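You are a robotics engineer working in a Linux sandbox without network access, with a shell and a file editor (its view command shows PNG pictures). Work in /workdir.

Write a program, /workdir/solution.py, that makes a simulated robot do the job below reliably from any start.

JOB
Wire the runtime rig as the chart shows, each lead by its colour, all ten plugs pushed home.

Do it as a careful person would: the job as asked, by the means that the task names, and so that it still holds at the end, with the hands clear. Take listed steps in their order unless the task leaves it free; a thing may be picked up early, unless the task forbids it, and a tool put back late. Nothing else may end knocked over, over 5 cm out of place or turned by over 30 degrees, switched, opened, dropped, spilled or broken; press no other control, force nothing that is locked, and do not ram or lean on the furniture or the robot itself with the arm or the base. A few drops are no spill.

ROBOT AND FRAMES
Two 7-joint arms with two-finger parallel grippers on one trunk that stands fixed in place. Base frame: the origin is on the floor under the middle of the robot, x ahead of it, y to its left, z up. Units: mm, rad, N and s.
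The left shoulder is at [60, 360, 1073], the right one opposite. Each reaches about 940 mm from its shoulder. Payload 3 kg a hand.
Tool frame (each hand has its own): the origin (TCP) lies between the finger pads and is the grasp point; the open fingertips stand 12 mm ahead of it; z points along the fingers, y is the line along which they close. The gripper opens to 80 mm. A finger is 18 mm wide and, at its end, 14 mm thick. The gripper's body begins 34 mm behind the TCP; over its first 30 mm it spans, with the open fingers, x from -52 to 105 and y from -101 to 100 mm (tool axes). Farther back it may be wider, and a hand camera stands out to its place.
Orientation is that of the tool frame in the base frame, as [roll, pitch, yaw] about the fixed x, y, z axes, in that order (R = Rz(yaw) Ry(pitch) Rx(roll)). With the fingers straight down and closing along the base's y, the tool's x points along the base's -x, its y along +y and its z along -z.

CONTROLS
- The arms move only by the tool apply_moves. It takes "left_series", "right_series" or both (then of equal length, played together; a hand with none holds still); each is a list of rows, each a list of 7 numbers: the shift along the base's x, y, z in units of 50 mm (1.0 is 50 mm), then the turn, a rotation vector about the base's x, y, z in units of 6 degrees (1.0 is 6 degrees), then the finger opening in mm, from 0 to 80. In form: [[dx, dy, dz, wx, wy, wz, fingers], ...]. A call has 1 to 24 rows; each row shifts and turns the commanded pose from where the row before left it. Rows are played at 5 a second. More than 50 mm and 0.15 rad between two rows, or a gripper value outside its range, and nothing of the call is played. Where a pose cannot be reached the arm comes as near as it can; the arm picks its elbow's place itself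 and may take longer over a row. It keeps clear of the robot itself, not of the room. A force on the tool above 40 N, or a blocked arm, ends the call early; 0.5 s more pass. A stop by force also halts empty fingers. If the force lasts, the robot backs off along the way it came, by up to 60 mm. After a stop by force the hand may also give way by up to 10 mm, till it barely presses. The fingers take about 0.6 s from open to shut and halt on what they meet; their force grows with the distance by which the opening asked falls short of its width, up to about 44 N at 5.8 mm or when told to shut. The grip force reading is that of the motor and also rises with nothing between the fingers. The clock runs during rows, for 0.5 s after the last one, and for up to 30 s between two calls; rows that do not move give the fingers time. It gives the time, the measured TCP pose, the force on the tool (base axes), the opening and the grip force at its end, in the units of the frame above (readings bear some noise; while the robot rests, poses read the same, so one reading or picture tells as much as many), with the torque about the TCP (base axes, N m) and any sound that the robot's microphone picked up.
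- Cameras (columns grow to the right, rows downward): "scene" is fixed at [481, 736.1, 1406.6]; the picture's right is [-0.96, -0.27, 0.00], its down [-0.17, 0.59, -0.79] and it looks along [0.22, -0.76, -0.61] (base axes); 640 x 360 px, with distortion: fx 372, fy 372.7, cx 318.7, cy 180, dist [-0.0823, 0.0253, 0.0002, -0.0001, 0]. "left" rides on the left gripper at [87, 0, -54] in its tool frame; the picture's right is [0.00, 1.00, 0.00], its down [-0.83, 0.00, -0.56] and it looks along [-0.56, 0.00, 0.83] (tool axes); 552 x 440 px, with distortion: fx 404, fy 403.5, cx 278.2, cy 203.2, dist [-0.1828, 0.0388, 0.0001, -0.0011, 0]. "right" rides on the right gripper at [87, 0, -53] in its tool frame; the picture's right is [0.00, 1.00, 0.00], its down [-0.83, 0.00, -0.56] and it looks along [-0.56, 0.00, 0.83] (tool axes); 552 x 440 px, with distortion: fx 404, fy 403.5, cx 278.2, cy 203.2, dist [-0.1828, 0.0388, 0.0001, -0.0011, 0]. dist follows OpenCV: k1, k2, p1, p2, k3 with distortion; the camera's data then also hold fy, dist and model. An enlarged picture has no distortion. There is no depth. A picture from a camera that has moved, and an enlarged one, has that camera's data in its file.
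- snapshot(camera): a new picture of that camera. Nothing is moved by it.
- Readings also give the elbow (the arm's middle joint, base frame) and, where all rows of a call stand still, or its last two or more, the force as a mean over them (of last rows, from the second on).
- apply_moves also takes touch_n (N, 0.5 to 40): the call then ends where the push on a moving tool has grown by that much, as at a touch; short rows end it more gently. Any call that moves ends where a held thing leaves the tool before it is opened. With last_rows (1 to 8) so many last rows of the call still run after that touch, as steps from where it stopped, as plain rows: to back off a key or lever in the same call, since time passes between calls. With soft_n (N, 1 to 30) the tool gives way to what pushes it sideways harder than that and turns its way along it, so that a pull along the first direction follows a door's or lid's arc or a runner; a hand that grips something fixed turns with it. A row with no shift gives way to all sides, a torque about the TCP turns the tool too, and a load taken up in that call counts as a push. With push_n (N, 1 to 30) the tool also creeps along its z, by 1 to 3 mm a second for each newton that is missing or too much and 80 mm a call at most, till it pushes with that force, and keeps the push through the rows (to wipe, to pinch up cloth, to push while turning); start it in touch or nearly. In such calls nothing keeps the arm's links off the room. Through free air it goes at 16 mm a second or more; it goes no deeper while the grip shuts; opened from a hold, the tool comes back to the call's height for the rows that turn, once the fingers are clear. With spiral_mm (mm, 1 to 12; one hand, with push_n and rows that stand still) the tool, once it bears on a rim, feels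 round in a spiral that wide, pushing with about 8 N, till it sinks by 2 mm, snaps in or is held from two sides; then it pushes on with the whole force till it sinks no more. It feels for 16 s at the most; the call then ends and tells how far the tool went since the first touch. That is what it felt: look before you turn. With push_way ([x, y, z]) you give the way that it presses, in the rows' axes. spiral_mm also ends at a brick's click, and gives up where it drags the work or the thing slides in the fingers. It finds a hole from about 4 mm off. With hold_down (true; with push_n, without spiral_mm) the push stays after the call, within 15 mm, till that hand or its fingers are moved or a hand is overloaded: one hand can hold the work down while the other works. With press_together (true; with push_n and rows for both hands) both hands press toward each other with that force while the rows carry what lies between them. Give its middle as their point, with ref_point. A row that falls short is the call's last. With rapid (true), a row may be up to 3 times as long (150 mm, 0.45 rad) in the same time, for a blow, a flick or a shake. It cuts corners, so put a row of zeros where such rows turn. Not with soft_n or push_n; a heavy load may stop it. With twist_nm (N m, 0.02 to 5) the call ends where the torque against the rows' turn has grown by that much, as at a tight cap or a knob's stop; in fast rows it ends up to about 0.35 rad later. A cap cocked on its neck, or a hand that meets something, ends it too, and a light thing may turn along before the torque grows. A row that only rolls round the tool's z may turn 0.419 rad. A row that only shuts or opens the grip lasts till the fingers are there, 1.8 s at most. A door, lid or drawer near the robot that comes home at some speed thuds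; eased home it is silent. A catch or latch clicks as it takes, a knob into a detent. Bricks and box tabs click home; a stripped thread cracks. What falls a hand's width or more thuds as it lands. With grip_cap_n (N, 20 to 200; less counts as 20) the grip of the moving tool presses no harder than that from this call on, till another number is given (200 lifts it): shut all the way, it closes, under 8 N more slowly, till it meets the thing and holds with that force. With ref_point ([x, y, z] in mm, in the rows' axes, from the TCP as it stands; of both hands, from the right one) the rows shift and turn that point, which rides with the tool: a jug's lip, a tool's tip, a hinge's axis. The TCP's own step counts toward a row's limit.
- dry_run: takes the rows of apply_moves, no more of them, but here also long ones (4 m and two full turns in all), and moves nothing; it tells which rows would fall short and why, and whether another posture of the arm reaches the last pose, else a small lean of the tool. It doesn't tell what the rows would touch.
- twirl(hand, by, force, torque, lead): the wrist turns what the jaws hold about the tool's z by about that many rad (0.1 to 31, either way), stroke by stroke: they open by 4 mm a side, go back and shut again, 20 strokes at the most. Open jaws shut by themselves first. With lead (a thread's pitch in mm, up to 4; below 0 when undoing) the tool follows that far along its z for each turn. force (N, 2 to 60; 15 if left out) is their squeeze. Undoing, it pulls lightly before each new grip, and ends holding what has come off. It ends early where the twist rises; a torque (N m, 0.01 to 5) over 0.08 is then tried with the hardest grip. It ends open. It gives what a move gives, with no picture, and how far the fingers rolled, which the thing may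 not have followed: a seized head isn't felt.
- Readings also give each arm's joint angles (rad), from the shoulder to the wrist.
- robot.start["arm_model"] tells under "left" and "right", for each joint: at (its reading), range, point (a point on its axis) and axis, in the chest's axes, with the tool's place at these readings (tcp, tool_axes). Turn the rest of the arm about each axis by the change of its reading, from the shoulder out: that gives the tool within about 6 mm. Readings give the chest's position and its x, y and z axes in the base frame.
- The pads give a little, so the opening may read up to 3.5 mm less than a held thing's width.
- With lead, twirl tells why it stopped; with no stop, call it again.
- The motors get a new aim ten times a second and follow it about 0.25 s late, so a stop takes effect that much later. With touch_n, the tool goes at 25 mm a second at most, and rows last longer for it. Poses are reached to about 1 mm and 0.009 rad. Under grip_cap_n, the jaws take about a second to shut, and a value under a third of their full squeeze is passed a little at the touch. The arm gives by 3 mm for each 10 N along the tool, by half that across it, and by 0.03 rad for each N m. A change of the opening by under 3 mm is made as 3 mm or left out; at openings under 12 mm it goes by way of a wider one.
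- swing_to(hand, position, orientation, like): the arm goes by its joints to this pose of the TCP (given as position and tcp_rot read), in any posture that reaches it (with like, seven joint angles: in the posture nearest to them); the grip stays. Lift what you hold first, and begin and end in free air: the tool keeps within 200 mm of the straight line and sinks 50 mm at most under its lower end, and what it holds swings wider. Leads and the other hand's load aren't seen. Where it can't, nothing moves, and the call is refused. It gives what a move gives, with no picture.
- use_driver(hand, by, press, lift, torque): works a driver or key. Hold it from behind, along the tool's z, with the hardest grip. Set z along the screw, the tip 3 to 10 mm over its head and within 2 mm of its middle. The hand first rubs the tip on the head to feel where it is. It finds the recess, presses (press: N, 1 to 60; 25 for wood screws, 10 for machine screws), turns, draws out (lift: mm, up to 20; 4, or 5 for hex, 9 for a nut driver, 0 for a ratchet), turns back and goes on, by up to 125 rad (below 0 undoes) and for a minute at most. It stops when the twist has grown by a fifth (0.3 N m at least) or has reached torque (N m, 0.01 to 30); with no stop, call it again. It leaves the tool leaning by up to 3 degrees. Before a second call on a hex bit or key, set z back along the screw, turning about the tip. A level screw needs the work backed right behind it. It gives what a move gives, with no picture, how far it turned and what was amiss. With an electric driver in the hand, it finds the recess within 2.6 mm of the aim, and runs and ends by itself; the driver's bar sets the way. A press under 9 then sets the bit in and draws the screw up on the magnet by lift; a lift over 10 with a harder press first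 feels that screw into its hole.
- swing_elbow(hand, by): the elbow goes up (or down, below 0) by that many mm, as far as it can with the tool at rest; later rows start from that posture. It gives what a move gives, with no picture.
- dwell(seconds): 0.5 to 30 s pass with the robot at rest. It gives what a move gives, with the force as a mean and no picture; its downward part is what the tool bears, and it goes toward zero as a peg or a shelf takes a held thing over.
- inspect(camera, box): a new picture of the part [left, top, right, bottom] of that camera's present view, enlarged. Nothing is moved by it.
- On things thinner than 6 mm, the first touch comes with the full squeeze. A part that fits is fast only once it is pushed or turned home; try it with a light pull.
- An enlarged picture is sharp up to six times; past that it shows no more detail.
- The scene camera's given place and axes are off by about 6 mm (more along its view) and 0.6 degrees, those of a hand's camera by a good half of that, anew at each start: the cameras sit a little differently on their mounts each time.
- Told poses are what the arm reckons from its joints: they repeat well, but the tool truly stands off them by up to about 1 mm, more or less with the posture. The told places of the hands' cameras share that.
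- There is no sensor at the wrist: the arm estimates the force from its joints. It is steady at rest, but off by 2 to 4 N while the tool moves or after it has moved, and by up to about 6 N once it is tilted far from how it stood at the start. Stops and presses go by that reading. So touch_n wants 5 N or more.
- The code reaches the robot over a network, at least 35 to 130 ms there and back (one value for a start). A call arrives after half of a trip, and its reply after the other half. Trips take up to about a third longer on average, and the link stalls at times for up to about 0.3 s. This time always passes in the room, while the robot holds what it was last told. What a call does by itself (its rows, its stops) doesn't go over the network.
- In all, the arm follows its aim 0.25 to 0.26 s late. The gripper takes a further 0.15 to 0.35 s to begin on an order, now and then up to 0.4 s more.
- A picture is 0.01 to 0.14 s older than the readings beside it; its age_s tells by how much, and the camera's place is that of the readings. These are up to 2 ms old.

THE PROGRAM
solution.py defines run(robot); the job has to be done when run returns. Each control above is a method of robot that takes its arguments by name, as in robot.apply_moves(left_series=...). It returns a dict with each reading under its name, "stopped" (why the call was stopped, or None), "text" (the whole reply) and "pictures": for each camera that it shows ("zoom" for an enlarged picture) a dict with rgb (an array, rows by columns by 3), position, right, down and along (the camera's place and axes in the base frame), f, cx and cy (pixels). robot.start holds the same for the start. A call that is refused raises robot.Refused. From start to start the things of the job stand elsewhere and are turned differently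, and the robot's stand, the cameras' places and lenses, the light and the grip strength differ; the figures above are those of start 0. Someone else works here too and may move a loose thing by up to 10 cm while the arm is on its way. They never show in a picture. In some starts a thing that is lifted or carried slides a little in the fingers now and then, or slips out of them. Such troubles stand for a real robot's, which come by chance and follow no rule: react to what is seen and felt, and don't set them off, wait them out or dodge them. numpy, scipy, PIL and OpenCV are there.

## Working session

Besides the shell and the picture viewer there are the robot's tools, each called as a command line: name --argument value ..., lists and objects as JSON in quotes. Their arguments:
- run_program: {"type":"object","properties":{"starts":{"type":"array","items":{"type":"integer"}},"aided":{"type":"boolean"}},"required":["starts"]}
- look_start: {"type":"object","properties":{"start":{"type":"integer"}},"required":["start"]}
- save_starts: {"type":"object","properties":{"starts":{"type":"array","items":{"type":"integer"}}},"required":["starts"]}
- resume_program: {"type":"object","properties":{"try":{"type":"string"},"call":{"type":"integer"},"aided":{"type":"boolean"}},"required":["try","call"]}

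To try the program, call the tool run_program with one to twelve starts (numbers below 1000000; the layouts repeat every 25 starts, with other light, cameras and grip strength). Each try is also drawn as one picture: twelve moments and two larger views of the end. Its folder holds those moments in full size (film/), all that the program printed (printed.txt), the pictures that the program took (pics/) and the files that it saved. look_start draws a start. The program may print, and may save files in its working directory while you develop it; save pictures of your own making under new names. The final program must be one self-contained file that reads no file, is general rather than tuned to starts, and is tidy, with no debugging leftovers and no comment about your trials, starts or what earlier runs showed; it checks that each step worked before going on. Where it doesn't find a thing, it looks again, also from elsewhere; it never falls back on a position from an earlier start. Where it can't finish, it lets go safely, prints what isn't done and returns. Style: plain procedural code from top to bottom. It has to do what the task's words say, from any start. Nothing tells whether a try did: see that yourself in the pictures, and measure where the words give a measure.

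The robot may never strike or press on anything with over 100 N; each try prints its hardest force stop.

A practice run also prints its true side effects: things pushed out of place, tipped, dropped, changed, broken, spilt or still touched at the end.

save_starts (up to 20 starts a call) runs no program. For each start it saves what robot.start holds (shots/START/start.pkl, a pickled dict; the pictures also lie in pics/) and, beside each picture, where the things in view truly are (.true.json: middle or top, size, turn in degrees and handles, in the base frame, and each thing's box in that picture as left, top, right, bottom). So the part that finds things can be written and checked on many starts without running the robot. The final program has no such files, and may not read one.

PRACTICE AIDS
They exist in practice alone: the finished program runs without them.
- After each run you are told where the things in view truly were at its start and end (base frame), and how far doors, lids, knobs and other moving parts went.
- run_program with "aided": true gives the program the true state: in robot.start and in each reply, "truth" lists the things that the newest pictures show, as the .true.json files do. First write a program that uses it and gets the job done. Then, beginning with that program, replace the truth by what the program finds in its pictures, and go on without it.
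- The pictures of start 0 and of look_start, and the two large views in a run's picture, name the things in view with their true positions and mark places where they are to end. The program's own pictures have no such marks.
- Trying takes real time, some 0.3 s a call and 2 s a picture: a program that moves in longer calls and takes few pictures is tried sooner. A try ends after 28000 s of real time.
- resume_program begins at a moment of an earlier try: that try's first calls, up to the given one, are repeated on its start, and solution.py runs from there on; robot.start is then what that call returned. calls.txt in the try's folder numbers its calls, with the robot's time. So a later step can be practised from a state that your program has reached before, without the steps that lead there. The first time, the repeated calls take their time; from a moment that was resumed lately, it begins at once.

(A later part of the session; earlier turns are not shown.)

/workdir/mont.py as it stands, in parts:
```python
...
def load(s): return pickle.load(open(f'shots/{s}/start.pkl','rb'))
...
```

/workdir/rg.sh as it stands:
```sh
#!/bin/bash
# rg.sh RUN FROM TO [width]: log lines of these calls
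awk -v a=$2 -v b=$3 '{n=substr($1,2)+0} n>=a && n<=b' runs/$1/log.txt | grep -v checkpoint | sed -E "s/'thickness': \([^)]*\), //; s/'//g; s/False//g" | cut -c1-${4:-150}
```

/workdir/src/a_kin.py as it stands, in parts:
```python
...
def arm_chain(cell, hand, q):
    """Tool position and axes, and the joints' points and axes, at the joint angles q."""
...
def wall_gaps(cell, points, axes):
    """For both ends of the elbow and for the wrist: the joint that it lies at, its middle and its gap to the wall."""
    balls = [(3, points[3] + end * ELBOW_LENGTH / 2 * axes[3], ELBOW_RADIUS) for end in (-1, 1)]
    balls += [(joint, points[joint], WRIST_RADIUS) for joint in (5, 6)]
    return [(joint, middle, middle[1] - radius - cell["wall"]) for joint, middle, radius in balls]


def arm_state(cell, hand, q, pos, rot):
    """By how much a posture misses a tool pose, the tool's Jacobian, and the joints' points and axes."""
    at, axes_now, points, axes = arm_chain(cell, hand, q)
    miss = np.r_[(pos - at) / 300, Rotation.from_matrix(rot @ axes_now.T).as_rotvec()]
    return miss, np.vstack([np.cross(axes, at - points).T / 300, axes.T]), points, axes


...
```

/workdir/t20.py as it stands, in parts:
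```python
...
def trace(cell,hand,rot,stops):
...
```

```bash
cd /workdir; cat src/c_box*; grep -l spiral runs/0{18,19,20,21}*/log.txt
```

```text
# ---------------------------------------------------------------- instruments and sockets
# An instrument's pose is (x, y, yaw): the middle of its face and the way into it.

def face_frame(pose):
    """The foot of the face's middle and the direction to the right along the face."""
    return np.array([pose[0], pose[1], TABLE_Z]), heading(pose[2] - np.pi / 2)


def socket_point(pose, name, label):
    foot, right = face_frame(pose)
    return foot + right * BOXES[name]["sockets"][label][0] + UP * (SOCKET_Z - TABLE_Z)


def face_template(name, columns, heights):
    """How the face looks from straight ahead, with lettering as plain bars."""
    box = BOXES[name]
    u, v = np.meshgrid(columns, heights)
    paint, ink = np.array(box["paint"], np.float32), np.array(box["ink"], np.float32)
    soft = abs(columns[1] - columns[0])
    image = np.tile(paint, u.shape + (1,))

    def draw(inside, colour):
        image[:] += np.clip(inside / soft + 0.5, 0, 1)[..., None] * (np.array(colour, np.float32) - image)

    def bar(middle, width, low, high, colour):
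        draw(np.minimum(width / 2 - abs(u - middle), np.minimum(v - low, high - v)), colour)

    lettering = 0.55 * paint + 0.45 * ink
    bar(0, box["title"], box["size"][2] - 17, box["size"][2] - 6, lettering)
    if box["display"]:
        bar(0, 87, 71.5, 88, (18, 30, 20))
    for place, kind, label_width in box["sockets"].values():
        bar(place, label_width, LABEL_HEIGHT, LABEL_HEIGHT + 10, lettering)
        for radius, colour in SOCKET_RINGS[kind]:
            draw(radius - np.hypot(u - place, v - (SOCKET_Z - TABLE_Z)), colour)
    return image


def unshaded(image):
    """An image's pattern without its lighting: each column less its mean and its slope."""
    image = np.log(cv2.GaussianBlur(image, (0, 0), 1.0) + 20)
    ramp = np.linspace(-1, 1, len(image), dtype=np.float32)[:, None, None]
    return image - image.mean(axis=0) - ramp * (image * ramp).sum(axis=0) / (ramp ** 2).sum()


def fit_face(view, name, guesses, lowest):
    """The pose near the best of these guesses at which a face, from that height up, fits a picture, and how well."""
    width, _, height = BOXES[name]["size"]
    span, heights = np.arange(3 - width / 2, width / 2 - 2, 1.5), np.arange(height - 4, lowest, -1.5)
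    template, units = unshaded(face_template(name, span, heights)), np.array([1, 1, 0.02])

    def unlikeness(trial):
        patch = sample(view, plane_grid(*face_frame(trial * units), UP, span, heights))[0]
        return -likeness(unshaded(patch), template)[0, 0]

    first = min((guess / units for guess in guesses), key=unlikeness)
    fit = minimize(unlikeness, first, method="Nelder-Mead",
                   options=dict(initial_simplex=first + 2 * np.eye(4, 3), xatol=0.1, fatol=1e-3))
    return fit.x * units, -fit.fun


def find_faces(view, names):
    """Search a picture for the instruments' faces; gives the poses of those that it shows."""
    heights = np.arange(106, 20, -2.0)
    columns = np.arange(-340, 340, 2.0)
    spans = {n: np.arange(-BOXES[n]["size"][0] / 2 + 3, BOXES[n]["size"][0] / 2 - 2, 2.0) for n in names}
    rows = {n: heights < BOXES[n]["size"][2] - 3 for n in names}
    templates = {n: unshaded(face_template(n, spans[n], heights[rows[n]])) for n in names}
    best = {n: (0.0, None) for n in names}
    for yaw in np.radians(np.arange(-24, 25, 8)):
        for x in np.arange(560, 920, 3.0):
            foot, right = face_frame((x, view["origin"][1], yaw))
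            strip, seen = sample(view, plane_grid(foot, right, UP, columns, heights))
            for n in names:
                width = len(spans[n])
                scores = likeness(unshaded(strip[rows[n]]), templates[n])[0]
                scores *= seen[-1, :1 - width] & seen[-1, width - 1:]
                k = int(np.argmax(scores))
                if scores[k] > best[n][0]:
                    middle = foot + right * (columns[k] - spans[n][0])
                    best[n] = (float(scores[k]), np.array([middle[0], middle[1], yaw]))

    faces = {n: fit_face(view, n, [pose], 20) for n, (score, pose) in best.items() if score > 0}
    log("faces", faces)  #D
    return {n: pose for n, (pose, score) in faces.items() if score > FACE_LIKENESS}


def find_socket(view, pose, name, label, reach):
    """A socket's middle, sought within reach of where the pose puts it, or None."""
    place, kind, _ = BOXES[name]["sockets"][label]
    disc_shows = np.linalg.norm(np.subtract(SOCKET_RINGS[kind][0][1], BOXES[name]["paint"])) > 30
    step, half, rise = 0.25, 11.0 if disc_shows else 6.0, 5.0
    span, columns, rows = [np.arange(-half - more, half + more + step / 2, step) for more in (0, reach, rise)]
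    template = cv2.GaussianBlur(face_template(name, place + span, SOCKET_Z - TABLE_Z - span), (0, 0), 1.5)
    right = face_frame(pose)[1]
    best, point = SOCKET_LIKENESS, None
    for depth in np.arange(-reach, reach + 0.1, 3.0):
        middle = socket_point(pose, name, label) + heading(pose[2]) * depth
        patch, seen = sample(view, plane_grid(middle, right, -UP, columns, rows))
        scores = likeness(cv2.GaussianBlur(patch, (0, 0), 1.0), template)
        row, column, score = peak(scores)
        i, j = int(row), int(column)
        if score > best and 0 < i < scores.shape[0] - 1 and 0 < j < scores.shape[1] - 1 \
                and seen[i:i + len(span), j:j + len(span)].all():
            ray = middle + right * (column * step - reach) - UP * (row * step - rise) - view["origin"]
            best, point = score, view["origin"] + ray * (SOCKET_Z - view["origin"][2]) / ray[2]
    return point


def face_yaw(view, pose, name):
    """An instrument's yaw, from the direction in which its foot makes the sharpest line on the bench."""
    half = BOXES[name]["size"][0] / 2 - 8
    span, depths = np.arange(-half, half), np.arange(-14, 14, 0.25)
    yaws, sharpness = pose[2] + np.radians(np.arange(-6, 6.1, 0.25)), []
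    for yaw in yaws:
        foot, right = face_frame((pose[0], pose[1], yaw))
        strip, seen = sample(view, plane_grid(foot, right, heading(yaw), span, depths))
        steps = np.diff(np.log(strip + 5), axis=0)[:, seen.all(axis=0)]
        sharpness.append((steps.mean(axis=1) ** 2).sum() if steps.shape[1] > 40 else 0.0)
    index = int(np.argmax(sharpness))
    return yaws[index] if 0 < index < len(yaws) - 1 else pose[2]


def sight_sockets(cell, view, name, reach):
    """The open sockets of an instrument that a picture shows: {label: point}."""
    pose = cell["boxes"][name]
    points = {label: find_socket(view, pose, name, label, reach) for label in BOXES[name]["sockets"]
              if (name, label) not in cell["plugged"] and shows(view, socket_point(pose, name, label))}
    return {label: point for label, point in points.items() if point is not None}


def follow_box(cell, view, name):
    """Bring an instrument's pose up to date, as pushes make it slide; gives the sockets seen."""
    points = sight_sockets(cell, view, name, 18)
    if points:
        pose = cell["boxes"][name]
        pose = np.r_[pose[:2], face_yaw(view, pose, name)]
        shift = np.median([point - socket_point(pose, name, label) for label, point in points.items()], axis=0)
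        cell["boxes"][name] = pose + shift * [1, 1, 0]
    return points


def follow_lettering(cell, view, name):
    """Bring an instrument's pose up to date by its lettering, for when plugs hide its sockets."""
    pose = cell["boxes"][name]
    guesses = [pose + heading(pose[2]) * depth + (0, 0, turned)
               for depth in np.arange(-10, BOX_SLIDE) for turned in np.linspace(-0.15, 0.15, 7)]
    pose, score = fit_face(view, name, guesses, LABEL_HEIGHT - 5)
    log("lettering", name, pose * [1, 1, 57.3], round(score, 2), true_box(name))  #D
    cell["boxes"].update({name: pose} if score > LETTERING_LIKENESS else find_faces(view, [name]))


def calibrate(cell, sightings):
    """Fit the instruments' poses and the cameras' mounts to sightings of sockets; gives the misfits."""
    first = np.concatenate([cell["boxes"][name] for name in BOXES] + [np.zeros(6) for _ in HANDS])
    spread = np.array([15, 15, 0.03] * len(BOXES) + [4, 4, 7, 0.008, 0.008, 0.008] * len(HANDS))

    def unpack(values):
        poses, fixes = np.split(values, [3 * len(BOXES)])
        return dict(zip(BOXES, poses.reshape(-1, 3))), dict(zip(HANDS, fixes.reshape(-1, 6)))

    def misfit(steps):
        poses, fixes = unpack(first + steps * spread)
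        return np.concatenate([project(corrected(s["view"], fixes[s["view"]["hand"]]),
                                       socket_point(poses[s["name"]], s["name"], s["label"])) - s["pixel"]
                               for s in sightings] + [0.7 * steps])

    fit = least_squares(misfit, np.zeros(len(first)), loss="soft_l1", f_scale=1.5)
    cell["boxes"], cell["fix"] = unpack(first + fit.x * spread)
    return np.abs(fit.fun[:2 * len(sightings)]).reshape(-1, 2).max(axis=1)


runs/018_start20/log.txt
runs/018_start21/log.txt
runs/020_start10/log.txt
runs/020_start6/log.txt
runs/021_start26/log.txt
runs/021_start45/log.txt
```

```bash
cd /workdir; python3 t35.py; grep -n -B14 -A40 spiral runs/021_start26/log.txt | cut -c1-220 | head -120
```

```text
banana 129 snap 129
   50 [0.2 0.3 0.3 0.3 0.6 1.7 3.2 4.2 4.2]
   90 [1.  1.1 1.4 1.6 1.9 3.2 5.7 6.4 6.3]
   98 [1.7 1.8 2.6 2.5 2.4 4.1 7.  7.7 7.2]
   100 [2.4 2.4 2.8 3.2 3.7 5.2 7.5 8.4 8.1]
   first offset [-0.   0.1] [0.4 0.4]
   at 4 mm Fy Fz y z [ 0.4  0.4 -0.   0.1] [1.4 1.  0.3 0.2]
barrel 64 snap 63
   50 [ 0.2  0.5  1.1  3.2  5.3  8.3 11.6 14.  14.9]
   90 [ 1.4  1.9  3.1  5.4  7.8 11.1 15.5 18.1 20.2]
   98 [ 1.8  2.9  5.2  7.4  9.8 13.1 16.8 20.  25.4]
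   100 [ 2.2  3.3  6.4  8.3 12.  16.9 19.4 23.3 28.9]
   first offset [-0.   0.1] [0.4 0.4]
   at 4 mm Fy Fz y z [-1.2  1.9  0.1  0.1] [3.5 1.2 0.7 0.5]
jack 127 snap 124
   50 [0.1 0.2 0.3 0.8 1.8 3.6 4.4 4.6 7.5]
   90 [ 0.8  1.1  1.5  2.5  4.1  6.3  6.9  6.8 11.9]
   98 [ 1.6  1.9  2.3  4.2  6.4  7.4  8.6  8.4 15.2]
   100 [ 2.3  2.6  3.8  6.6  8.4  7.6  8.9  8.8 18.4]
   first offset [0. 0.] [0.5 0.4]
   at 4 mm Fy Fz y z [-0.5  0.5 -0.   0. ] [1.4 1.4 0.3 0.4]
018_start20 157 OUT - -2.5:1 -0.6:1 -0.2:6 -0.2:11 -0.1:15 load [4.3 3.3] off [-0.9  0.1] [-0.5  0. ]  [ 5.3 3.3 -1.1] 
 True
018_start20 200 IN - -2.9:1 -0.6:-1 -0.4:4 -0.4:8 -0.2:12 0.0:15 load [0.5 0.9] off [0.2 0. ] [-3.3 -0.9]  [10.8 -2.1 -1.7] it True
018_start21 395 CH 1 -2.9:-0 -1.8:2 -1.2:6 -1.2:11 load [-1.1  4. ] off [-1.   0.1] [-0.1  1.2]  [ 4.7 -1.2 0. ]  it True
020_start10 187 OUT - -2.6:1 -1.4:3 -1.4:7 load [1.5 2.4] off [-0.  -0.3] [-0.6 -0.3]  [ 3.2 2.2 -5.2] 
 False
020_start6 493 LUX -2.3:-0 -1.8:3 -1.8:9 load [-2.9  0.8] off [0.2 0.2] [0.4 0.2]  [ 8.3 1.4 -6.3] 
 False
021_start26 294 LED OUT -3.2:1 -1.8:4 -1.0:7 -0.1:10 0.7:13 load [-2.7  1.2] off [0.4 0.8] [0.4 0.7]  [ 6. -3.6 4.1] 
 False
021_start45 169 OUT - -3.0:-1 -1.5:-2 -0.8:2 -0.8:7 -0.7:11 -0.7:17 load [4.5 3.9] off [-0.8  0.5] [-0.7  0.7]  [ 7.  1.3 -2.1] it  True
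178-[279] plan yellow ('driver', 'LED OUT') 0.0 [[595.5, -114.0, -32.7, 83.1]] {'tilt': 0.56, 'back': 20.0, 'skew': 0.0, 'opening': 18.5, 'cost': 2.47, 'roll': 0.0, 'hand': 'right'}
179-[282] close [[596.3, -114.2, -33.1, 81.7]] true [[600, -115, 746, -32, 0], [727, -163, 782, -1, 0]]
180-[282] replan {'tilt': 0.56, 'back': 20.0, 'skew': 0.0, 'opening': 24.5, 'cost': 2.17, 'roll': 0.0, 'hand': 'right'}
181-[285] down [-0.4 -0.3 0.4] [0.0, -0.4, 0.1] False
182-[287] shut 11.0 [0.1, -0.5, 0.1] 0.6
183-[290] foreign 0.0 [np.int32(4)]
184-[293] foreign 0.0 [np.int32(3)]
185-[294] shoulder [ 19.6  0. -10.5] [20.7 0.1 -6.4] true [([ 23.7,  0.1, -10.6,  0.6,  0. ])]
186-[294] socket ('driver', 'LED OUT') [735.4 -85.8 782. ] [737.6 -31.8 -2.4] [([738. , -31.9, -2. ])] force [0.0, -3.1, -1.0]
187-[297]   push -3.2 F 1.0 [-1. -0.4 0.6] [-3.2 0.4 0.8] False False
188-[298]   push -1.8 F 3.7 [-3.7 -0.8 1.6] [-1.8 0.5 1. ] False False
189-[299]   push -1.0 F 6.8 [-6.9 -1.6 2. ] [-1.  0.5 1. ] False False
190-[300]   push -0.1 F 9.8 [-9.9 -1.5 -0.3] [-0.1 0.6 0.9] False False
191-[301]   push 0.7 F 13.0 [-13.1 -2.7  1.2] [0.7 0.4 0.7] False False
192:[302]   spiral [ 6. -3.6 4.1] 
193-[303]   push 7.3 F 13.8 [-13.9 -2.7  0.3] [ 7.2 -3.9 3.6] False False
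194-[304]   push 9.0 F 14.2 [-14.3 -2.4 -0.4] [ 8.8 -4.7 3.6] False False
195-[305]   push 9.5 F 18.3 [-18.5 -4.5  0. ] [ 9.3 -4.7 3.1] False False
196-[306]   push 9.6 F 22.6 [-22.8 -4.1  0.8] [ 9.4 -4.7 3.1] False False
197-[307]   push 9.7 F 25.3 [-25.5 -5.3  1.4] [ 9.5 -4.6 3. ] False False
198-[308]   push 11.6 F 26.5 [-26.7 -4.6  1.5] [11.4 -4.5 3.4] False False
199-[310] left [2.1, -2.9, -2.1]
200-[310] PRESS ('driver', 'LED OUT')
201-[313] seated ('driver', 'LED OUT') 0.84 0.3 -3.8
202-[316] boot 2.1 [-0.6, -2.6, -0.2]
203-[317]   push 0.2 F 3.6 [-3.6 0. -0.1] [0.2 0.5 0.2] False False
204-[318]   push 0.4 F 8.4 [-8.4 0.3 0.2] [0.5 1. 0.1] False False
205-[319]   push 0.6 F 10.9 [-10.9  0.6 -0.3] [ 0.7 0.9 -0.2] False False
206-[320]   push 1.6 F 13.6 [-13.5  1.7 -1.5] [ 1.6 0.2 -0.6] False False
207-[321]   push 1.8 F 16.3 [-16.3  1.  -1.6] [ 1.8 0.3 -1. ] False False
208-[322]   push 2.4 F 21.5 [-21.5  0.9 -2.6] [ 2.4 0.3 -1. ] False False
209-[323]   push 2.7 F 22.9 [-22.9  0.2 -3.2] [ 2.8 0.8 -1. ] False False
210-[324]   push 3.2 F 23.8 [-23.8  1.4 -4.4] [ 3.2 0.7 -0.5] False False
211-[325]   push 3.4 F 26.9 [-26.8  1.8 -4.7] [ 3.4 0.4 -0.4] False False
212-[326]   push 3.7 F 30.1 [-30.1  1.4 -4.4] [ 3.7 0.3 -0.6] False False
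213-[327]   push 3.9 F 31.4 [-31.4  0.9 -5.3] [ 3.9 0.4 -0.6] False False
214-[328]   push 4.3 F 34.4 [-34.4  1.  -5.3] [ 4.3 0.4 -0.7] False False
215-[329]   push 5.0 F 36.8 [-36.8  0.9 -6.2] [ 5.  0.1 -0.7] False False
216-[332] PLUGGED yellow ('driver', 'LED OUT') 529.6
217-[332] -- checkpoint
218-[336] -- checkpoint
219-[340] seek white -253 [[635.5, -282.8, -23.6, 73.2], [662.6, -222.1, -23.7, 70.5]] true [[665, -224, 746, -24, 0], [638, -284, 746, -24, 0]]
220-[340] plan white ('logger', 'CH 2') 0.0 [[635.5, -282.8, -23.6, 73.2]] {'tilt': 0.77, 'back': 23.0, 'skew': 0.0, 'opening': 23.5, 'cost': 0.01, 'roll': 0.0, 'hand': 'right'}
221-[340] plan white ('sphere', 'TEMP') 2.1 [[662.6, -222.1, -23.7, 70.5]] None
222-[343] close [[635.2, -282.5, -23.8, 76.1]] true [[665, -224, 746, -24, 0], [638, -284, 746, -24, 0]]
223-[343] replan {'tilt': 0.77, 'back': 23.0, 'skew': 0.0, 'opening': 23.5, 'cost': 0.01, 'roll': 0.0, 'hand': 'right'}
224-[346] down [ 0.3 0.1 -0.1] [0.7, -1.7, -1.2] False
225-[348] shut 9.7 [0.8, -1.7, -0.9] 0.0
226-[351] foreign 0.0 []
227-[354] foreign 0.0 []
228-[355] shoulder [ 23.3  0.3 -10.4] [23.4 0.3 -6.2] true [([ 25.9, -0.5, -10.6, -1.1,  0. ])]
229-[355] socket ('logger', 'CH 2') [ 740.8 -411.  782. ] [ 740.6 -382.6  0.2] [([ 741., -383.,  0.])] force [1.0, -1.2, -1.0]
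230-[358]   push -3.6 F -0.3 [0.3 0.4 0.8] [-3.6 -0. -0.1] False False
231-[359]   push -1.2 F -0.3 [ 0.3 -0.1 1.8] [-1.2 0.1 -0.2] False False
232-[360]   push -0.0 F 0.9 [-0.9 2.1 1.5] [-0.  0.1 0. ] False False
```

```bash
cd /workdir; for r in 018_start20:157 018_start20:200 018_start21:395 020_start10:187 020_start6:493 021_start45:169; do echo == $r; ./rg.sh ${r%:*} $((${r#*:}-8)) $((${r#*:}+7)) 200 | grep -v foreign; done; grep -A75 "^\[187\] socket" runs/020_start10/log.txt | grep -v "push " | cut -c1-160 | head -20
```

```text
== 018_start20:157
[150] shut 11.6 [1.2, 0.1, 1.1] -0.3
[157] shoulder [23.9 0.1 -9.6] [23.9 0.1 -7.7] true [([ 25.4, -3. , -7.2, -11.5, -13. ])]
[157] socket (supply, OUT -) [714.6 215.8 782. ] [715.5 187.8  1.7] [([716. , 188.5,  1. ])] force [1.5, 2.0, -0.4]
[160]   push -2.5 F 1.4 [-1.4 1.  0.2] [-2.4 -0.9 0.1]  
[161]   push -0.6 F 1.1 [-1.1 0.4 0.9] [-0.5 -0.2 -0.1]  
[162]   push -0.2 F 6.2 [-6.3 2.3 1.6] [-0.1 -0.4 -0.1]  
[163]   push -0.2 F 11.4 [-11.5  2.5  2.7] [-0.1 -0.4 0. ]  
[164]   push -0.1 F 15.4 [-15.5  4.3  3.3] [-0. -0.5 0. ]  
== 018_start20:200
[192] shut 10.9 [1.4, 0.3, 1.0] 0.1
[192] DRAW 34.0
[200] shoulder [ 35.9 -1.2 -10. ] [34.5 -1.  2.2] true [([37.5, -2.1, -9.2, -5.8, -1. ])]
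[200] socket (driver, IN -) [739.6 17.9 782. ] [739.8 18.  -0.3] [([741., 18.,  0.])] force [1.9, 0.5, -0.6]
[203]   push -2.9 F 0.6 [-0.6 0.6 1.8] [-2.9 0.2 0. ]  
[204]   push -0.6 F -0.8 [ 0.8 -0.2 1. ] [-0.6 -0.1 0. ]  
[205]   push -0.4 F 3.8 [-3.8 0.6 1.1] [-0.4 -0.7 -0.7]  
[206]   push -0.4 F 7.9 [-7.9 1.3 0.8] [-0.4 -0.9 -0.7]  
[207]   push -0.2 F 11.6 [-11.6  1.2  1.4] [-0.2 -2. -1.6]  
== 018_start21:395
[388] shut 10.1 [0.9, 0.5, 3.1] 0.1
[395] shoulder [ 24.1 -1.3 -10.6] [24.3 -1.2 -8.4] true [([27.5, 0.4, -9.6, 0.2, -8. ])]
[395] socket (logger, CH 1) [ 740.7 -206.2 782. ] [ 740.7 -234.2  -0.1] [([ 741., -233.,  0.])] force [-0.2, 0.8, 2.3]
[398]   push -2.9 F -0.2 [0.2 0. 0. ] [-2.9 -1.  0.1]  
[399]   push -1.8 F 2.5 [-2.5 -0.4 1.4] [-1.8 0.3 0.4]  
[400]   push -1.2 F 6.0 [-6. -0.8 2.4] [-1.2 -0.1 1.1]  
[401]   push -1.2 F 11.0 [-11.  -1.1  4. ] [-1.2 -0.1 1.2]  
[402]   spiral [ 4.7 -1.2 0. ]  it sank and bears again, or is held from two sides; the commanded pose is now t
== 020_start10:187
[187] shoulder [ 25.2 -1.4 -10.1] [25.1 -1.4 -5.8] true [([27.1, 0.1, -9.9, -1.4, 6. ])]
[187] socket (supply, OUT -) [689.3 309.6 782. ] [689.4 281.6  0.3] [([690., 283.,  0.])] force [-2.2, 3.8, 2.2]
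[190]   push -2.6 F 1.1 [-1.1 -0.8 0.4] [-2.6 -0. -0.3]  
[191]   push -1.4 F 2.8 [-2.8 0.3 1.7] [-1.4 -0.5 -0.3]  
[192]   push -1.4 F 7.1 [-7.1 1.5 2.4] [-1.4 -0.6 -0.3]  
[193]   spiral [ 3.2 2.2 -5.2] 
[194]   push 3.2 F 12.6 [-12.6 -4.5 -4. ] [ 3.2 2.3 -5.1]  
== 020_start6:493
[486] shut 9.8 [-2.7, -0.5, 0.0] 0.0
[493] shoulder [ 23.2  0.3 -10.5] [24.3 0.4 -2.1] true [([25.6, -1. , -5.2, -2.3, 8. ])]
[493] socket (sphere, LUX) [ 790.4 -115.4 782. ] [ 790.4 -115.4  -0.5] [([ 790., -117.,  0.])] force [-1.7, -0.5, -0.7]
[496]   push -2.3 F -0.2 [ 0.2 0. -0.3] [-2.3 0.2 0.2]  
[497]   push -1.8 F 3.2 [-3.2 -1.6 0.6] [-1.8 0.3 0.2]  
[498]   push -1.8 F 9.4 [-9.4 -2.9 0.8] [-1.8 0.4 0.2]  
[499]   spiral [ 8.3 1.4 -6.3] 
[500]   push 8.5 F 10.7 [-10.7 -4.6 -0.9] [ 8.5 1.4 -6.5]  
== 021_start45:169
[162] shut 11.2 [-1.9, 0.6, 1.2] 0.0
[169] shoulder [28.6 0.3 -9.9] [28.5 0.3 -6.9] true [([ 31.6, -2. , -7.5, -8.1, -11. ])]
[169] socket (supply, OUT -) [713.3 215.8 782. ] [714. 187.8  1.4] [([716. , 188.5,  1. ])] force [-1.2, 1.8, -0.3]
[172]   push -3.0 F -1.0 [1. 0.4 0.8] [-3. -0.8 0.5]  
[173]   push -1.5 F -1.9 [1.9 0.4 0.5] [-1.5 -0.6 0.4]  
[174]   push -0.8 F 1.6 [-1.6 0.6 1.5] [-0.8 -0.5 0.3]  
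[175]   push -0.8 F 7.1 [-7.2 2.6 2.3] [-0.8 -0.6 0.4]  
[176]   push -0.7 F 11.4 [-11.5  2.7  2.7] [-0.7 -0.6 0.5]  
[187] socket ('supply', 'OUT -') [689.3 309.6 782. ] [689.4 281.6  0.3] [([690., 283.,  0.])] force [-2.2, 3.8, 2.2]
[193]   spiral [ 3.2 2.2 -5.2] 
[208] left [-1.2, 3.1, 2.7]
[208] PRESS ('supply', 'OUT -')
[211] seated ('supply', 'OUT -') 0.74 12.0 -6.0
[214] boot 0.0 [-2.5, 1.8, 2.1]
[233] PLUGGED black ('supply', 'OUT -') 356.9
[233] -- checkpoint
[235] -- checkpoint
[238] seek yellow 0 [[620.1, -33.8, 4.6, 86.8], [614.8, 32.2, 4.9, 86.7]] true [[615, 32, 746, 5, 0], [620, -33, 746, 5, 0]]
[238] plan yellow ('driver', 'LED OUT') 0.0 [[614.8, 32.2, 4.9, 86.7]] {'tilt': 0.77, 'back': 23.0, 'skew': 0.0, 'opening': 24.5, 'cost': 0.04, 'roll': 0.0, 'ha
[238] plan yellow ('sphere', 'LED') 3.5 [[620.1, -33.8, 4.6, 86.8]] None
[242] close [[612.8, 31.3, 4.9, 93.2]] true [[615, 32, 746, 5, 0], [620, -33, 746, 5, 0]]
[242] replan {'tilt': 0.77, 'back': 23.0, 'skew': 0.0, 'opening': 24.5, 'cost': 0.08, 'roll': 0.0, 'hand': 'left'}
[245] down [-0.2 -0.1 0. ] [-3.5, 2.9, 0.9] False
[247] shut 10.8 [-3.5, 2.8, 0.7] 0.1
[250] foreign 0.0 [np.int32(3), np.int32(3)]
[253] foreign 0.0 [np.int32(3), np.int32(3)]
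[254] shoulder [ 23.2 -1.1 -10. ] [23.2 -1. -8. ] true [([ 26.1, -0. , -10.1,  0. ,  0. ])]
[254] socket ('driver', 'LED OUT') [690.3 63.6 782. ] [690.3 117.6  0.1] [([691., 119.,  0.])] force [-3.9, 2.0, 1.8]
```

```bash
cd /workdir; cat dev.py km2.py; ls -la runs/0{18,20,21}*/kept.pkl | awk '{print $5/1e6, $9}' | tr '\n' ';'; df -h /workdir | tail -1
```

```text
import glob,json,pickle,time,os
for _f in sorted(glob.glob('/workdir/src/*.py')): exec(compile(open(_f).read(),_f,'exec'))
def load(s): return pickle.load(open(f'/workdir/shots/{s}/start.pkl','rb'))
def save(n,im): cv2.imwrite(n,np.ascontiguousarray(np.clip(im,0,255).astype(np.uint8)[:,:,::-1]))
def truth_start(s):
    T={}
    for c in ['scene','left','right']:
        for t in json.load(open(f'/workdir/shots/{s}/pics/000_{c}.true.json'))['things']: T[(t['name'],tuple(t['centre']))]=t
    return list(T.values())
BN={'bench supply':'supply','driver box':'driver','light sphere':'sphere','runtime logger':'logger'}
def true_face(t):
    y=np.radians(t['yaw']+90); return np.r_[(np.array(t['centre'])-heading(y)*t['size'][1]/2)[:2],y]
np.set_printoptions(precision=2,suppress=True,linewidth=200)
def surveys():
    for f in sorted(glob.glob('/workdir/runs/*/survey.pkl'),key=lambda f:(f.split('/')[-2][:3],int(f.split('start')[1].split('/')[0]))):
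        yield f.split('/')[-2],pickle.load(open(f,'rb'))
def picture(path):
    p=json.load(open(path+'.json')); p={k:(np.array(v) if isinstance(v,list) else v) for k,v in p.items()}
    p['rgb']=cv2.imread(path+'.png')[:,:,::-1].copy(); return p
def hand_view(path,opening=40,fix=np.zeros(6)):
    v=corrected(picture(path),fix)
    cam=np.array([[0,1,0],[-.83,0,-.56],[-.56,0,.83]]).T
    u,_,w=np.linalg.svd(np.stack([v['right'],v['down'],v['along']],1)@np.linalg.inv(cam)); rot=u@w
    return dict(v,tool=(v['position']-rot@np.array([87,0,-54]),rot),opening=opening)
SC=[]
def kept(pattern,tag):
    for f in sorted(glob.glob(f'/workdir/runs/{pattern}/kept.pkl')):
        for k in pickle.load(open(f,'rb')):
            if k['tag']==tag and 'view' in k and k['view']['rgb'].ndim<3:
                k['view']['rgb']=cv2.imdecode(k['view']['rgb'],1); k['run']=f.split('/')[-2]; yield k
def log(*a): pass
def keep(*a,**k): pass
# km2.py COLS SCALE RUN:call[:tag] ... -> montage (nearest kept view) in tmp/a.png
import sys; from dev import *
cols,scale=int(sys.argv[1]),float(sys.argv[2]); ims=[]; KK={}; run=None
for a in sys.argv[3:]:
    if 'start' in a: run=a; KK[run]=pickle.load(open(f'/workdir/runs/{run}/kept.pkl','rb')); continue
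    c,_,tag=a.partition(':')
    k=min((k for k in KK[run] if not tag or k['tag']==tag),key=lambda k:abs(k['call']-int(c)))
    im=cv2.resize(cv2.imdecode(k['view']['rgb'],1),(int(552*scale),int(440*scale)),interpolation=cv2.INTER_AREA)
    cv2.putText(im,f"{run.split('start')[1]}: {k['call']} {k['tag']}",(4,14),0,.5,(255,255,0),1); ims.append(im)
while len(ims)%cols: ims.append(ims[0]*0)
save('/workdir/tmp/a.png',np.vstack([np.hstack(ims[i:i+cols]) for i in range(0,len(ims),cols)]))
20.1546 runs/018_start15/kept.pkl;20.8047 runs/018_start18/kept.pkl;28.9194 runs/018_start19/kept.pkl;32.2865 runs/018_start2/kept.pkl;18.7467 runs/018_start20/kept.pkl;22.2325 runs/018_start21/kept.pkl;5e-06 runs/018_start22/kept.pkl;17.657 runs/018_start23/kept.pkl;19.7007 runs/018_start24/kept.pkl;25.3337 runs/018_start7/kept.pkl;34.1596 runs/020_start1/kept.pkl;28.5098 runs/020_start10/kept.pkl;21.2511 runs/020_start11/kept.pkl;19.3965 runs/020_start12/kept.pkl;32.8998 runs/020_start13/kept.pkl;22.6919 runs/020_start19/kept.pkl;20.2949 runs/020_start21/kept.pkl;22.1993 runs/020_start22/kept.pkl;22.3611 runs/020_start4/kept.pkl;32.2413 runs/020_start6/kept.pkl;29.2797 runs/020_start8/kept.pkl;17.7887 runs/020_start9/kept.pkl;29.9076 runs/021_start26/kept.pkl;31.1439 runs/021_start27/kept.pkl;33.5108 runs/021_start31/kept.pkl;20.0959 runs/021_start32/kept.pkl;38.5833 runs/021_start35/kept.pkl;30.1997 runs/021_start36/kept.pkl;28.6583 runs/021_start38/kept.pkl;26.4308 runs/021_start43/kept.pkl;26.1851 runs/021_start45/kept.pkl;27.4883 runs/021_start46/kept.pkl;/dev/vda        252G  2.8G   79G   4% /
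```

```bash
cd /workdir; python3 km2.py 4 0.6 018_start20 157:hand 200:hand 018_start21 395:hand 020_start10 187:hand 020_start6 493:hand 021_start45 169:hand 021_start26 294:hand 355:hand
```

```text
(no output)
```

View /workdir/tmp/a.png

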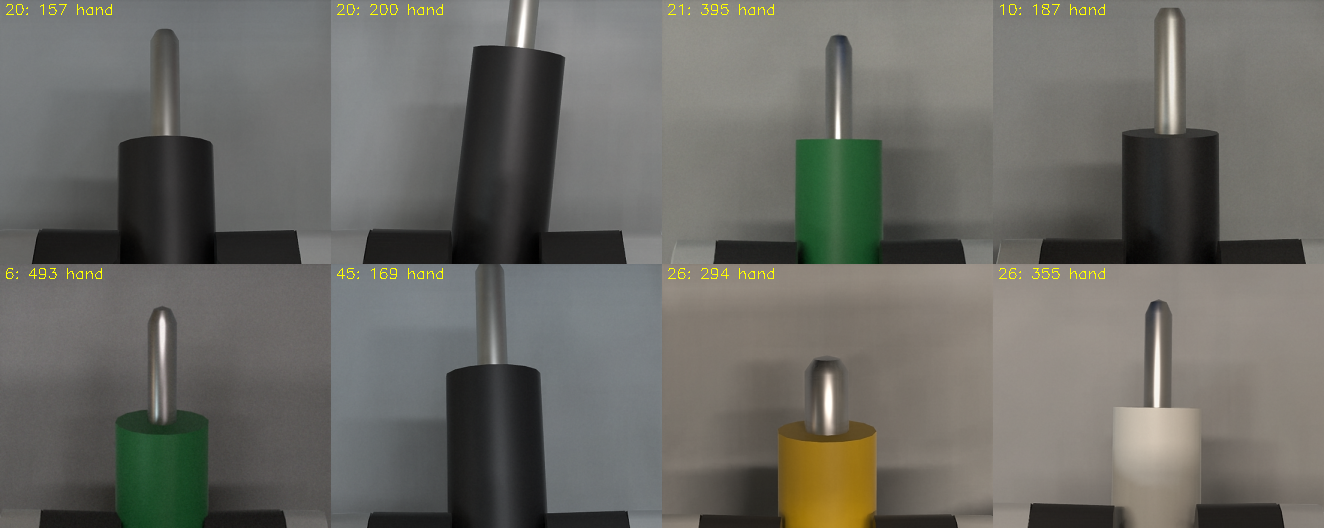

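```bash
cd /workdir; cat > t36.py <<'E'
import sys; from dev import *
run=sys.argv[1]; a,b=int(sys.argv[2]),int(sys.argv[3]); hand=sys.argv[4] if len(sys.argv)>4 else 'right'
tr={t['call']:t for t in pickle.load(open(f'runs/{run}/trace.pkl','rb'))}
cells=pickle.load(open(f'runs/{run}/cells.pkl','rb')); cell=cells[max(c for c in cells if c<a)]
print(cell['wall'],{n:p.round(0) for n,p in cell['boxes'].items()})
for c in range(a,b+1):
    t=tr.get(c,{})
    if hand+'_joint angles' not in t or t['name'] in('snapshot','inspect'): continue
    q=np.array(t[hand+'_joint angles']); pos,rot,P,A=arm_chain(cell,hand,q)
    J=arm_state(cell,hand,q,pos,rot)[1]
    print(c,t['name'][:5],q,np.array(t[hand+'_position']).round(),'yaw',round(np.degrees(np.arctan2(rot[1,1],rot[0,1]))%360-270),'elb',P[3].round(),np.round([g for *_,g in wall_gaps(cell,P,A)]),'dex %.2f'%np.linalg.svd(J,compute_uv=False)[-1],np.round(t[hand+'_force']), (t['stopped'] or '')[:30])
E
python3 t36.py 021_start33 316 334; python3 t36.py 021_start35 364 380; python3 t36.py 021_start33 380 386; python3 t36.py 020_start10 364 371; grep '!!' runs/021_start3[35]/log.txt | cut -c1-200
```

```text
-513.7962925187164 {'supply': array([690., 283.,   0.]), 'driver': array([691., 121.,   0.]), 'sphere': array([691., -66.,   0.]), 'logger': array([ 690., -232.,   -0.])}
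316 apply [-0.13 -0.31  0.23  2.74 -0.46  0.27 -2.32] [ 520. -314. 1010.] yaw -17 elb [  42. -339. 1398.] [ 62. 181.  99. 129.] dex 0.23 [ 0.  0. -0.] 
317 swing [-0.16  0.78  0.4   1.96 -2.15 -0.43 -2.22] [519. -77. 811.] yaw 81 elb [ 339. -372. 1243.] [ 32. 146. 174. 291.] dex 0.18 [ 2. -1.  0.] 
319 apply [-0.18  0.79  0.42  1.98 -2.14 -0.4  -2.24] [519. -78. 806.] yaw 80 elb [ 340. -377. 1241.] [ 27. 140. 172. 291.] dex 0.17 [ 2. -2. -0.] 
320 apply [-0.23  0.9   0.46  1.95 -2.13 -0.34 -2.31] [520. -78. 772.] yaw 80 elb [ 354. -390. 1212.] [ 15. 127. 169. 291.] dex 0.17 [ 1. -0. -0.] 
321 apply [-0.24  0.95  0.47  1.94 -2.13 -0.31 -2.34] [519. -77. 756.] yaw 80 elb [ 360. -396. 1198.] [  9. 121. 169. 292.] dex 0.16 [ 2. -1. -0.] 
322 apply [-0.24  0.95  0.47  1.94 -2.13 -0.31 -2.34] [519. -77. 756.] yaw 80 elb [ 359. -396. 1198.] [  9. 121. 168. 292.] dex 0.16 [ 2. -1.  0.] 
323 apply [-0.24  0.95  0.47  1.94 -2.13 -0.31 -2.34] [519. -77. 757.] yaw 80 elb [ 359. -396. 1198.] [  9. 121. 168. 292.] dex 0.16 [ 1. -2.  0.] 
324 apply [-0.16  0.77  0.41  1.98 -2.13 -0.42 -2.22] [520. -78. 816.] yaw 80 elb [ 335. -373. 1248.] [ 31. 145. 173. 291.] dex 0.17 [ 2. -0. -3.] 
327 swing [-0.45  0.87  0.72  2.05 -2.21 -0.08 -2.07] [539. -76. 805.] yaw 64 elb [ 337. -433. 1229.] [-24.  80. 175. 298.] dex 0.17 [ 1. -1. -2.] stopped (right hand): the arm 
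328 apply [-0.46  0.93  0.73  2.04 -2.24 -0.04 -2.08] [539. -75. 788.] yaw 65 elb [ 344. -440. 1213.] [-30.  72. 176. 299.] dex 0.18 [ 1. -1. -1.] stopped in row 3 (right hand):
329 apply [-0.46  0.94  0.73  2.03 -2.25 -0.04 -2.08] [538. -74. 784.] yaw 65 elb [ 346. -440. 1208.] [-30.  71. 178. 300.] dex 0.18 [ 2. -0. -1.] stopped in row 3 (right hand):
330 apply [-0.46  0.94  0.73  2.03 -2.25 -0.04 -2.08] [538. -74. 784.] yaw 65 elb [ 346. -440. 1208.] [-30.  71. 177. 300.] dex 0.18 [ 1. -1. -1.] 
331 apply [-0.45  0.74  0.7   2.11 -2.18 -0.15 -2.05] [532. -89. 839.] yaw 65 elb [ 317. -425. 1264.] [-18.  89. 164. 285.] dex 0.15 [ 1. -1. -1.] 
332 swing [-0.28  0.04  0.91  2.47 -1.54  0.51 -1.05] [491. -67. 950.] yaw -6 elb [ 137. -314. 1387.] [ 98. 195. 297. 368.] dex 0.27 [ 2. -2. -1.] 
334 swing [-1.23  0.21  1.89  2.5  -0.96  0.6  -1.62] [458. -63. 966.] yaw -6 elb [ 148. -373. 1387.] [ 41. 134. 287. 369.] dex 0.23 [ 0. -1. -1.] 
-518.4751729165666 {'supply': array([690., 283.,   0.]), 'driver': array([691., 119.,   0.]), 'sphere': array([690., -68.,   0.]), 'logger': array([ 690., -233.,   -0.])}
364 apply [-1.12  0.23  1.8   2.48 -0.98  0.62 -1.59] [458. -55. 965.] yaw -6 elb [ 156. -374. 1385.] [ 47. 137. 300. 383.] dex 0.21 [-0. -1. -2.] 
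365 swing [-0.16  0.79  0.39  1.96 -2.03 -0.38 -2.23] [545. -76. 811.] yaw 74 elb [ 339. -372. 1242.] [ 36. 150. 175. 298.] dex 0.14 [ 1. -2. -1.] 
367 apply [-0.17  0.8   0.4   1.96 -2.03 -0.37 -2.24] [545. -78. 806.] yaw 73 elb [ 341. -376. 1239.] [ 32. 147. 173. 297.] dex 0.14 [ 2. -2. -1.] 
368 apply [-0.24  0.91  0.47  1.94 -2.02 -0.3  -2.33] [545. -77. 773.] yaw 74 elb [ 355. -394. 1209.] [ 16. 128. 170. 297.] dex 0.13 [ 2. -2. -1.] 
369 apply [-0.27  0.96  0.49  1.92 -2.03 -0.26 -2.37] [545. -78. 756.] yaw 74 elb [ 361. -402. 1193.] [  8. 119. 169. 297.] dex 0.13 [ 1. -2. -1.] 
370 apply [-0.27  0.96  0.49  1.92 -2.03 -0.26 -2.37] [545. -78. 756.] yaw 74 elb [ 360. -402. 1194.] [  8. 118. 168. 296.] dex 0.13 [ 1. -2. -1.] 
371 apply [-0.27  0.96  0.49  1.92 -2.03 -0.26 -2.37] [545. -78. 756.] yaw 74 elb [ 360. -402. 1194.] [  8. 119. 169. 297.] dex 0.13 [ 1. -2. -2.] 
372 apply [-0.15  0.77  0.38  1.96 -2.03 -0.39 -2.22] [545. -78. 815.] yaw 74 elb [ 337. -371. 1246.] [ 37. 152. 173. 296.] dex 0.14 [ 2. -2. -1.] 
375 swing [-0.47  0.89  0.73  2.05 -2.08 -0.04 -2.18] [555. -77. 807.] yaw 61 elb [ 338. -440. 1225.] [-26.  77. 175. 302.] dex 0.14 [ 2. -1. -1.] stopped (right hand): the arm 
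376 apply [-0.43  0.87  0.7   2.03 -2.18 -0.06 -2.05] [555. -78. 806.] yaw 61 elb [ 338. -428. 1230.] [-15.  89. 181. 303.] dex 0.16 [ 0. -2. -2.] stopped in row 2 (right hand):
377 apply [-0.45  0.98  0.73  1.99 -2.25 -0.   -2.05] [555. -75. 774.] yaw 61 elb [ 351. -440. 1198.] [-25.  75. 182. 305.] dex 0.18 [ 2. -2. -0.] stopped in row 9 (right hand):
378 apply [-0.45  0.98  0.73  1.99 -2.25 -0.   -2.05] [554. -74. 774.] yaw 62 elb [ 351. -440. 1198.] [-25.  75. 183. 306.] dex 0.19 [ 1. -4. -0.] 
379 apply [-0.45  0.98  0.73  1.99 -2.25 -0.01 -2.05] [553. -74. 775.] yaw 62 elb [ 351. -439. 1199.] [-24.  76. 184. 307.] dex 0.18 [ 2. -2. -2.] stopped in row 2 (right hand):
380 swing [-0.29  0.04  0.93  2.48 -1.54  0.51 -1.05] [490. -66. 951.] yaw -6 elb [ 137. -314. 1387.] [103. 200. 302. 374.] dex 0.27 [ 0. -1. -2.] 
-513.7962925187164 {'supply': array([690., 283.,   0.]), 'driver': array([691., 121.,   0.]), 'sphere': array([690., -67.,   0.]), 'logger': array([ 690., -232.,   -0.])}
380 swing [-2.29  0.32  2.6   2.77 -0.94  0.4  -1.91] [ 458. -203.  966.] yaw -6 elb [  71. -412. 1395.] [ -7. 105. 154. 230.] dex 0.27 [-1. -0. -0.] 
382 apply [-2.29  0.32  2.6   2.77 -0.94  0.4  -1.91] [ 458. -202.  966.] yaw -6 elb [  72. -411. 1395.] [ -6. 105. 154. 230.] dex 0.27 [-0. -1. -1.] 
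383 apply [-2.29  0.32  2.6   2.77 -0.94  0.4  -1.91] [ 458. -202.  966.] yaw -6 elb [  72. -411. 1395.] [ -6. 105. 154. 230.] dex 0.27 [-0. -1. -1.] 
384 apply [-2.28  0.4   2.62  2.77 -0.88  0.48 -1.96] [ 454. -202.  988.] yaw -6 elb [  54. -430. 1392.] [-24.  86. 157. 230.] dex 0.32 [ 1. -1.  0.] stopped in row 3 (right hand):
385 swing [-0.38 -0.15  0.74  2.62 -1.81  0.24 -0.92] [ 491. -176.  951.] yaw -6 elb [  93. -313. 1394.] [ 91. 203. 194. 259.] dex 0.18 [ 2. -0. -2.] 
-516.0355595097911 {'supply': array([689., 282.,   0.]), 'driver': array([690., 118.,   0.]), 'sphere': array([690., -67.,   0.]), 'logger': array([ 690., -233.,   -0.])}
364 apply [-0.14  0.77  0.37  1.97 -1.99 -0.4  -2.27] [545. -79. 815.] yaw 74 elb [ 337. -371. 1246.] [ 35. 150. 168. 293.] dex 0.13 [ 1. -1.  2.] 
367 swing [-0.43  0.87  0.7   2.03 -2.13 -0.08 -2.11] [554. -78. 807.] yaw 62 elb [ 339. -430. 1229.] [-19.  85. 175. 300.] dex 0.15 [ 1. -2.  2.] stopped (right hand): the arm 
368 apply [-0.43  0.94  0.7   1.99 -2.24 -0.05 -2.04] [554. -76. 784.] yaw 62 elb [ 348. -433. 1208.] [-21.  81. 180. 302.] dex 0.18 [ 1. -0.  2.] stopped in row 3 (right hand):
369 apply [-0.45  1.    0.72  1.97 -2.29 -0.02 -2.04] [554. -76. 767.] yaw 62 elb [ 354. -440. 1192.] [-27.  73. 178. 301.] dex 0.19 [ 2. -1.  3.] stopped in row 6 (right hand):
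370 apply [-0.44  1.    0.71  1.97 -2.28 -0.02 -2.04] [554. -76. 766.] yaw 62 elb [ 354. -440. 1191.] [-27.  73. 179. 301.] dex 0.19 [ 2. -1.  3.] 
371 apply [-0.45  0.81  0.7   2.06 -2.21 -0.12 -2.01] [547. -91. 821.] yaw 62 elb [ 328. -431. 1247.] [-21.  86. 165. 286.] dex 0.16 [ 1. -1.  3.] 
runs/021_start33/log.txt:[327] !! STOP swing_to stopped (right hand): the arm was blocked (forearm on something outside); the commanded pose is now the measured one
runs/021_start33/log.txt:[328] !! STOP apply_moves stopped in row 3 (right hand): the arm was blocked (forearm on something outside); the commanded pose is now the measure
runs/021_start33/log.txt:[384] !! STOP apply_moves stopped in row 3 (right hand): the arm was blocked (forearm on something outside); the commanded pose is now the measure
runs/021_start33/log.txt:[830] !! STOP apply_moves stopped in row 3 (right hand): the arm was blocked (forearm on something outside); the commanded pose is now the measure
runs/021_start35/log.txt:[375] !! STOP swing_to stopped (right hand): the arm was blocked (forearm on something outside); the commanded pose is now the measured one
runs/021_start35/log.txt:[376] !! STOP apply_moves stopped in row 2 (right hand): the arm was blocked (forearm on something outside); the commanded pose is now the measure
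runs/021_start35/log.txt:[379] !! STOP apply_moves stopped in row 2 (right hand): the arm was blocked; the commanded pose is now the measured one
runs/021_start35/log.txt:[395] !! STOP swing_to stopped (right hand): the arm was blocked (forearm on something outside); the commanded pose is now the measured one
runs/021_start35/log.txt:[396] !! STOP apply_moves stopped in row 2 (right hand): the arm was blocked; the commanded pose is now the measured one
runs/021_start35/log.txt:[399] !! STOP apply_moves stopped in row 2 (right hand): the arm was blocked; the commanded pose is now the measured one
runs/021_start35/log.txt:[400] !! STOP swing_to stopped (right hand): the arm was blocked; the commanded pose is now the measured one
```

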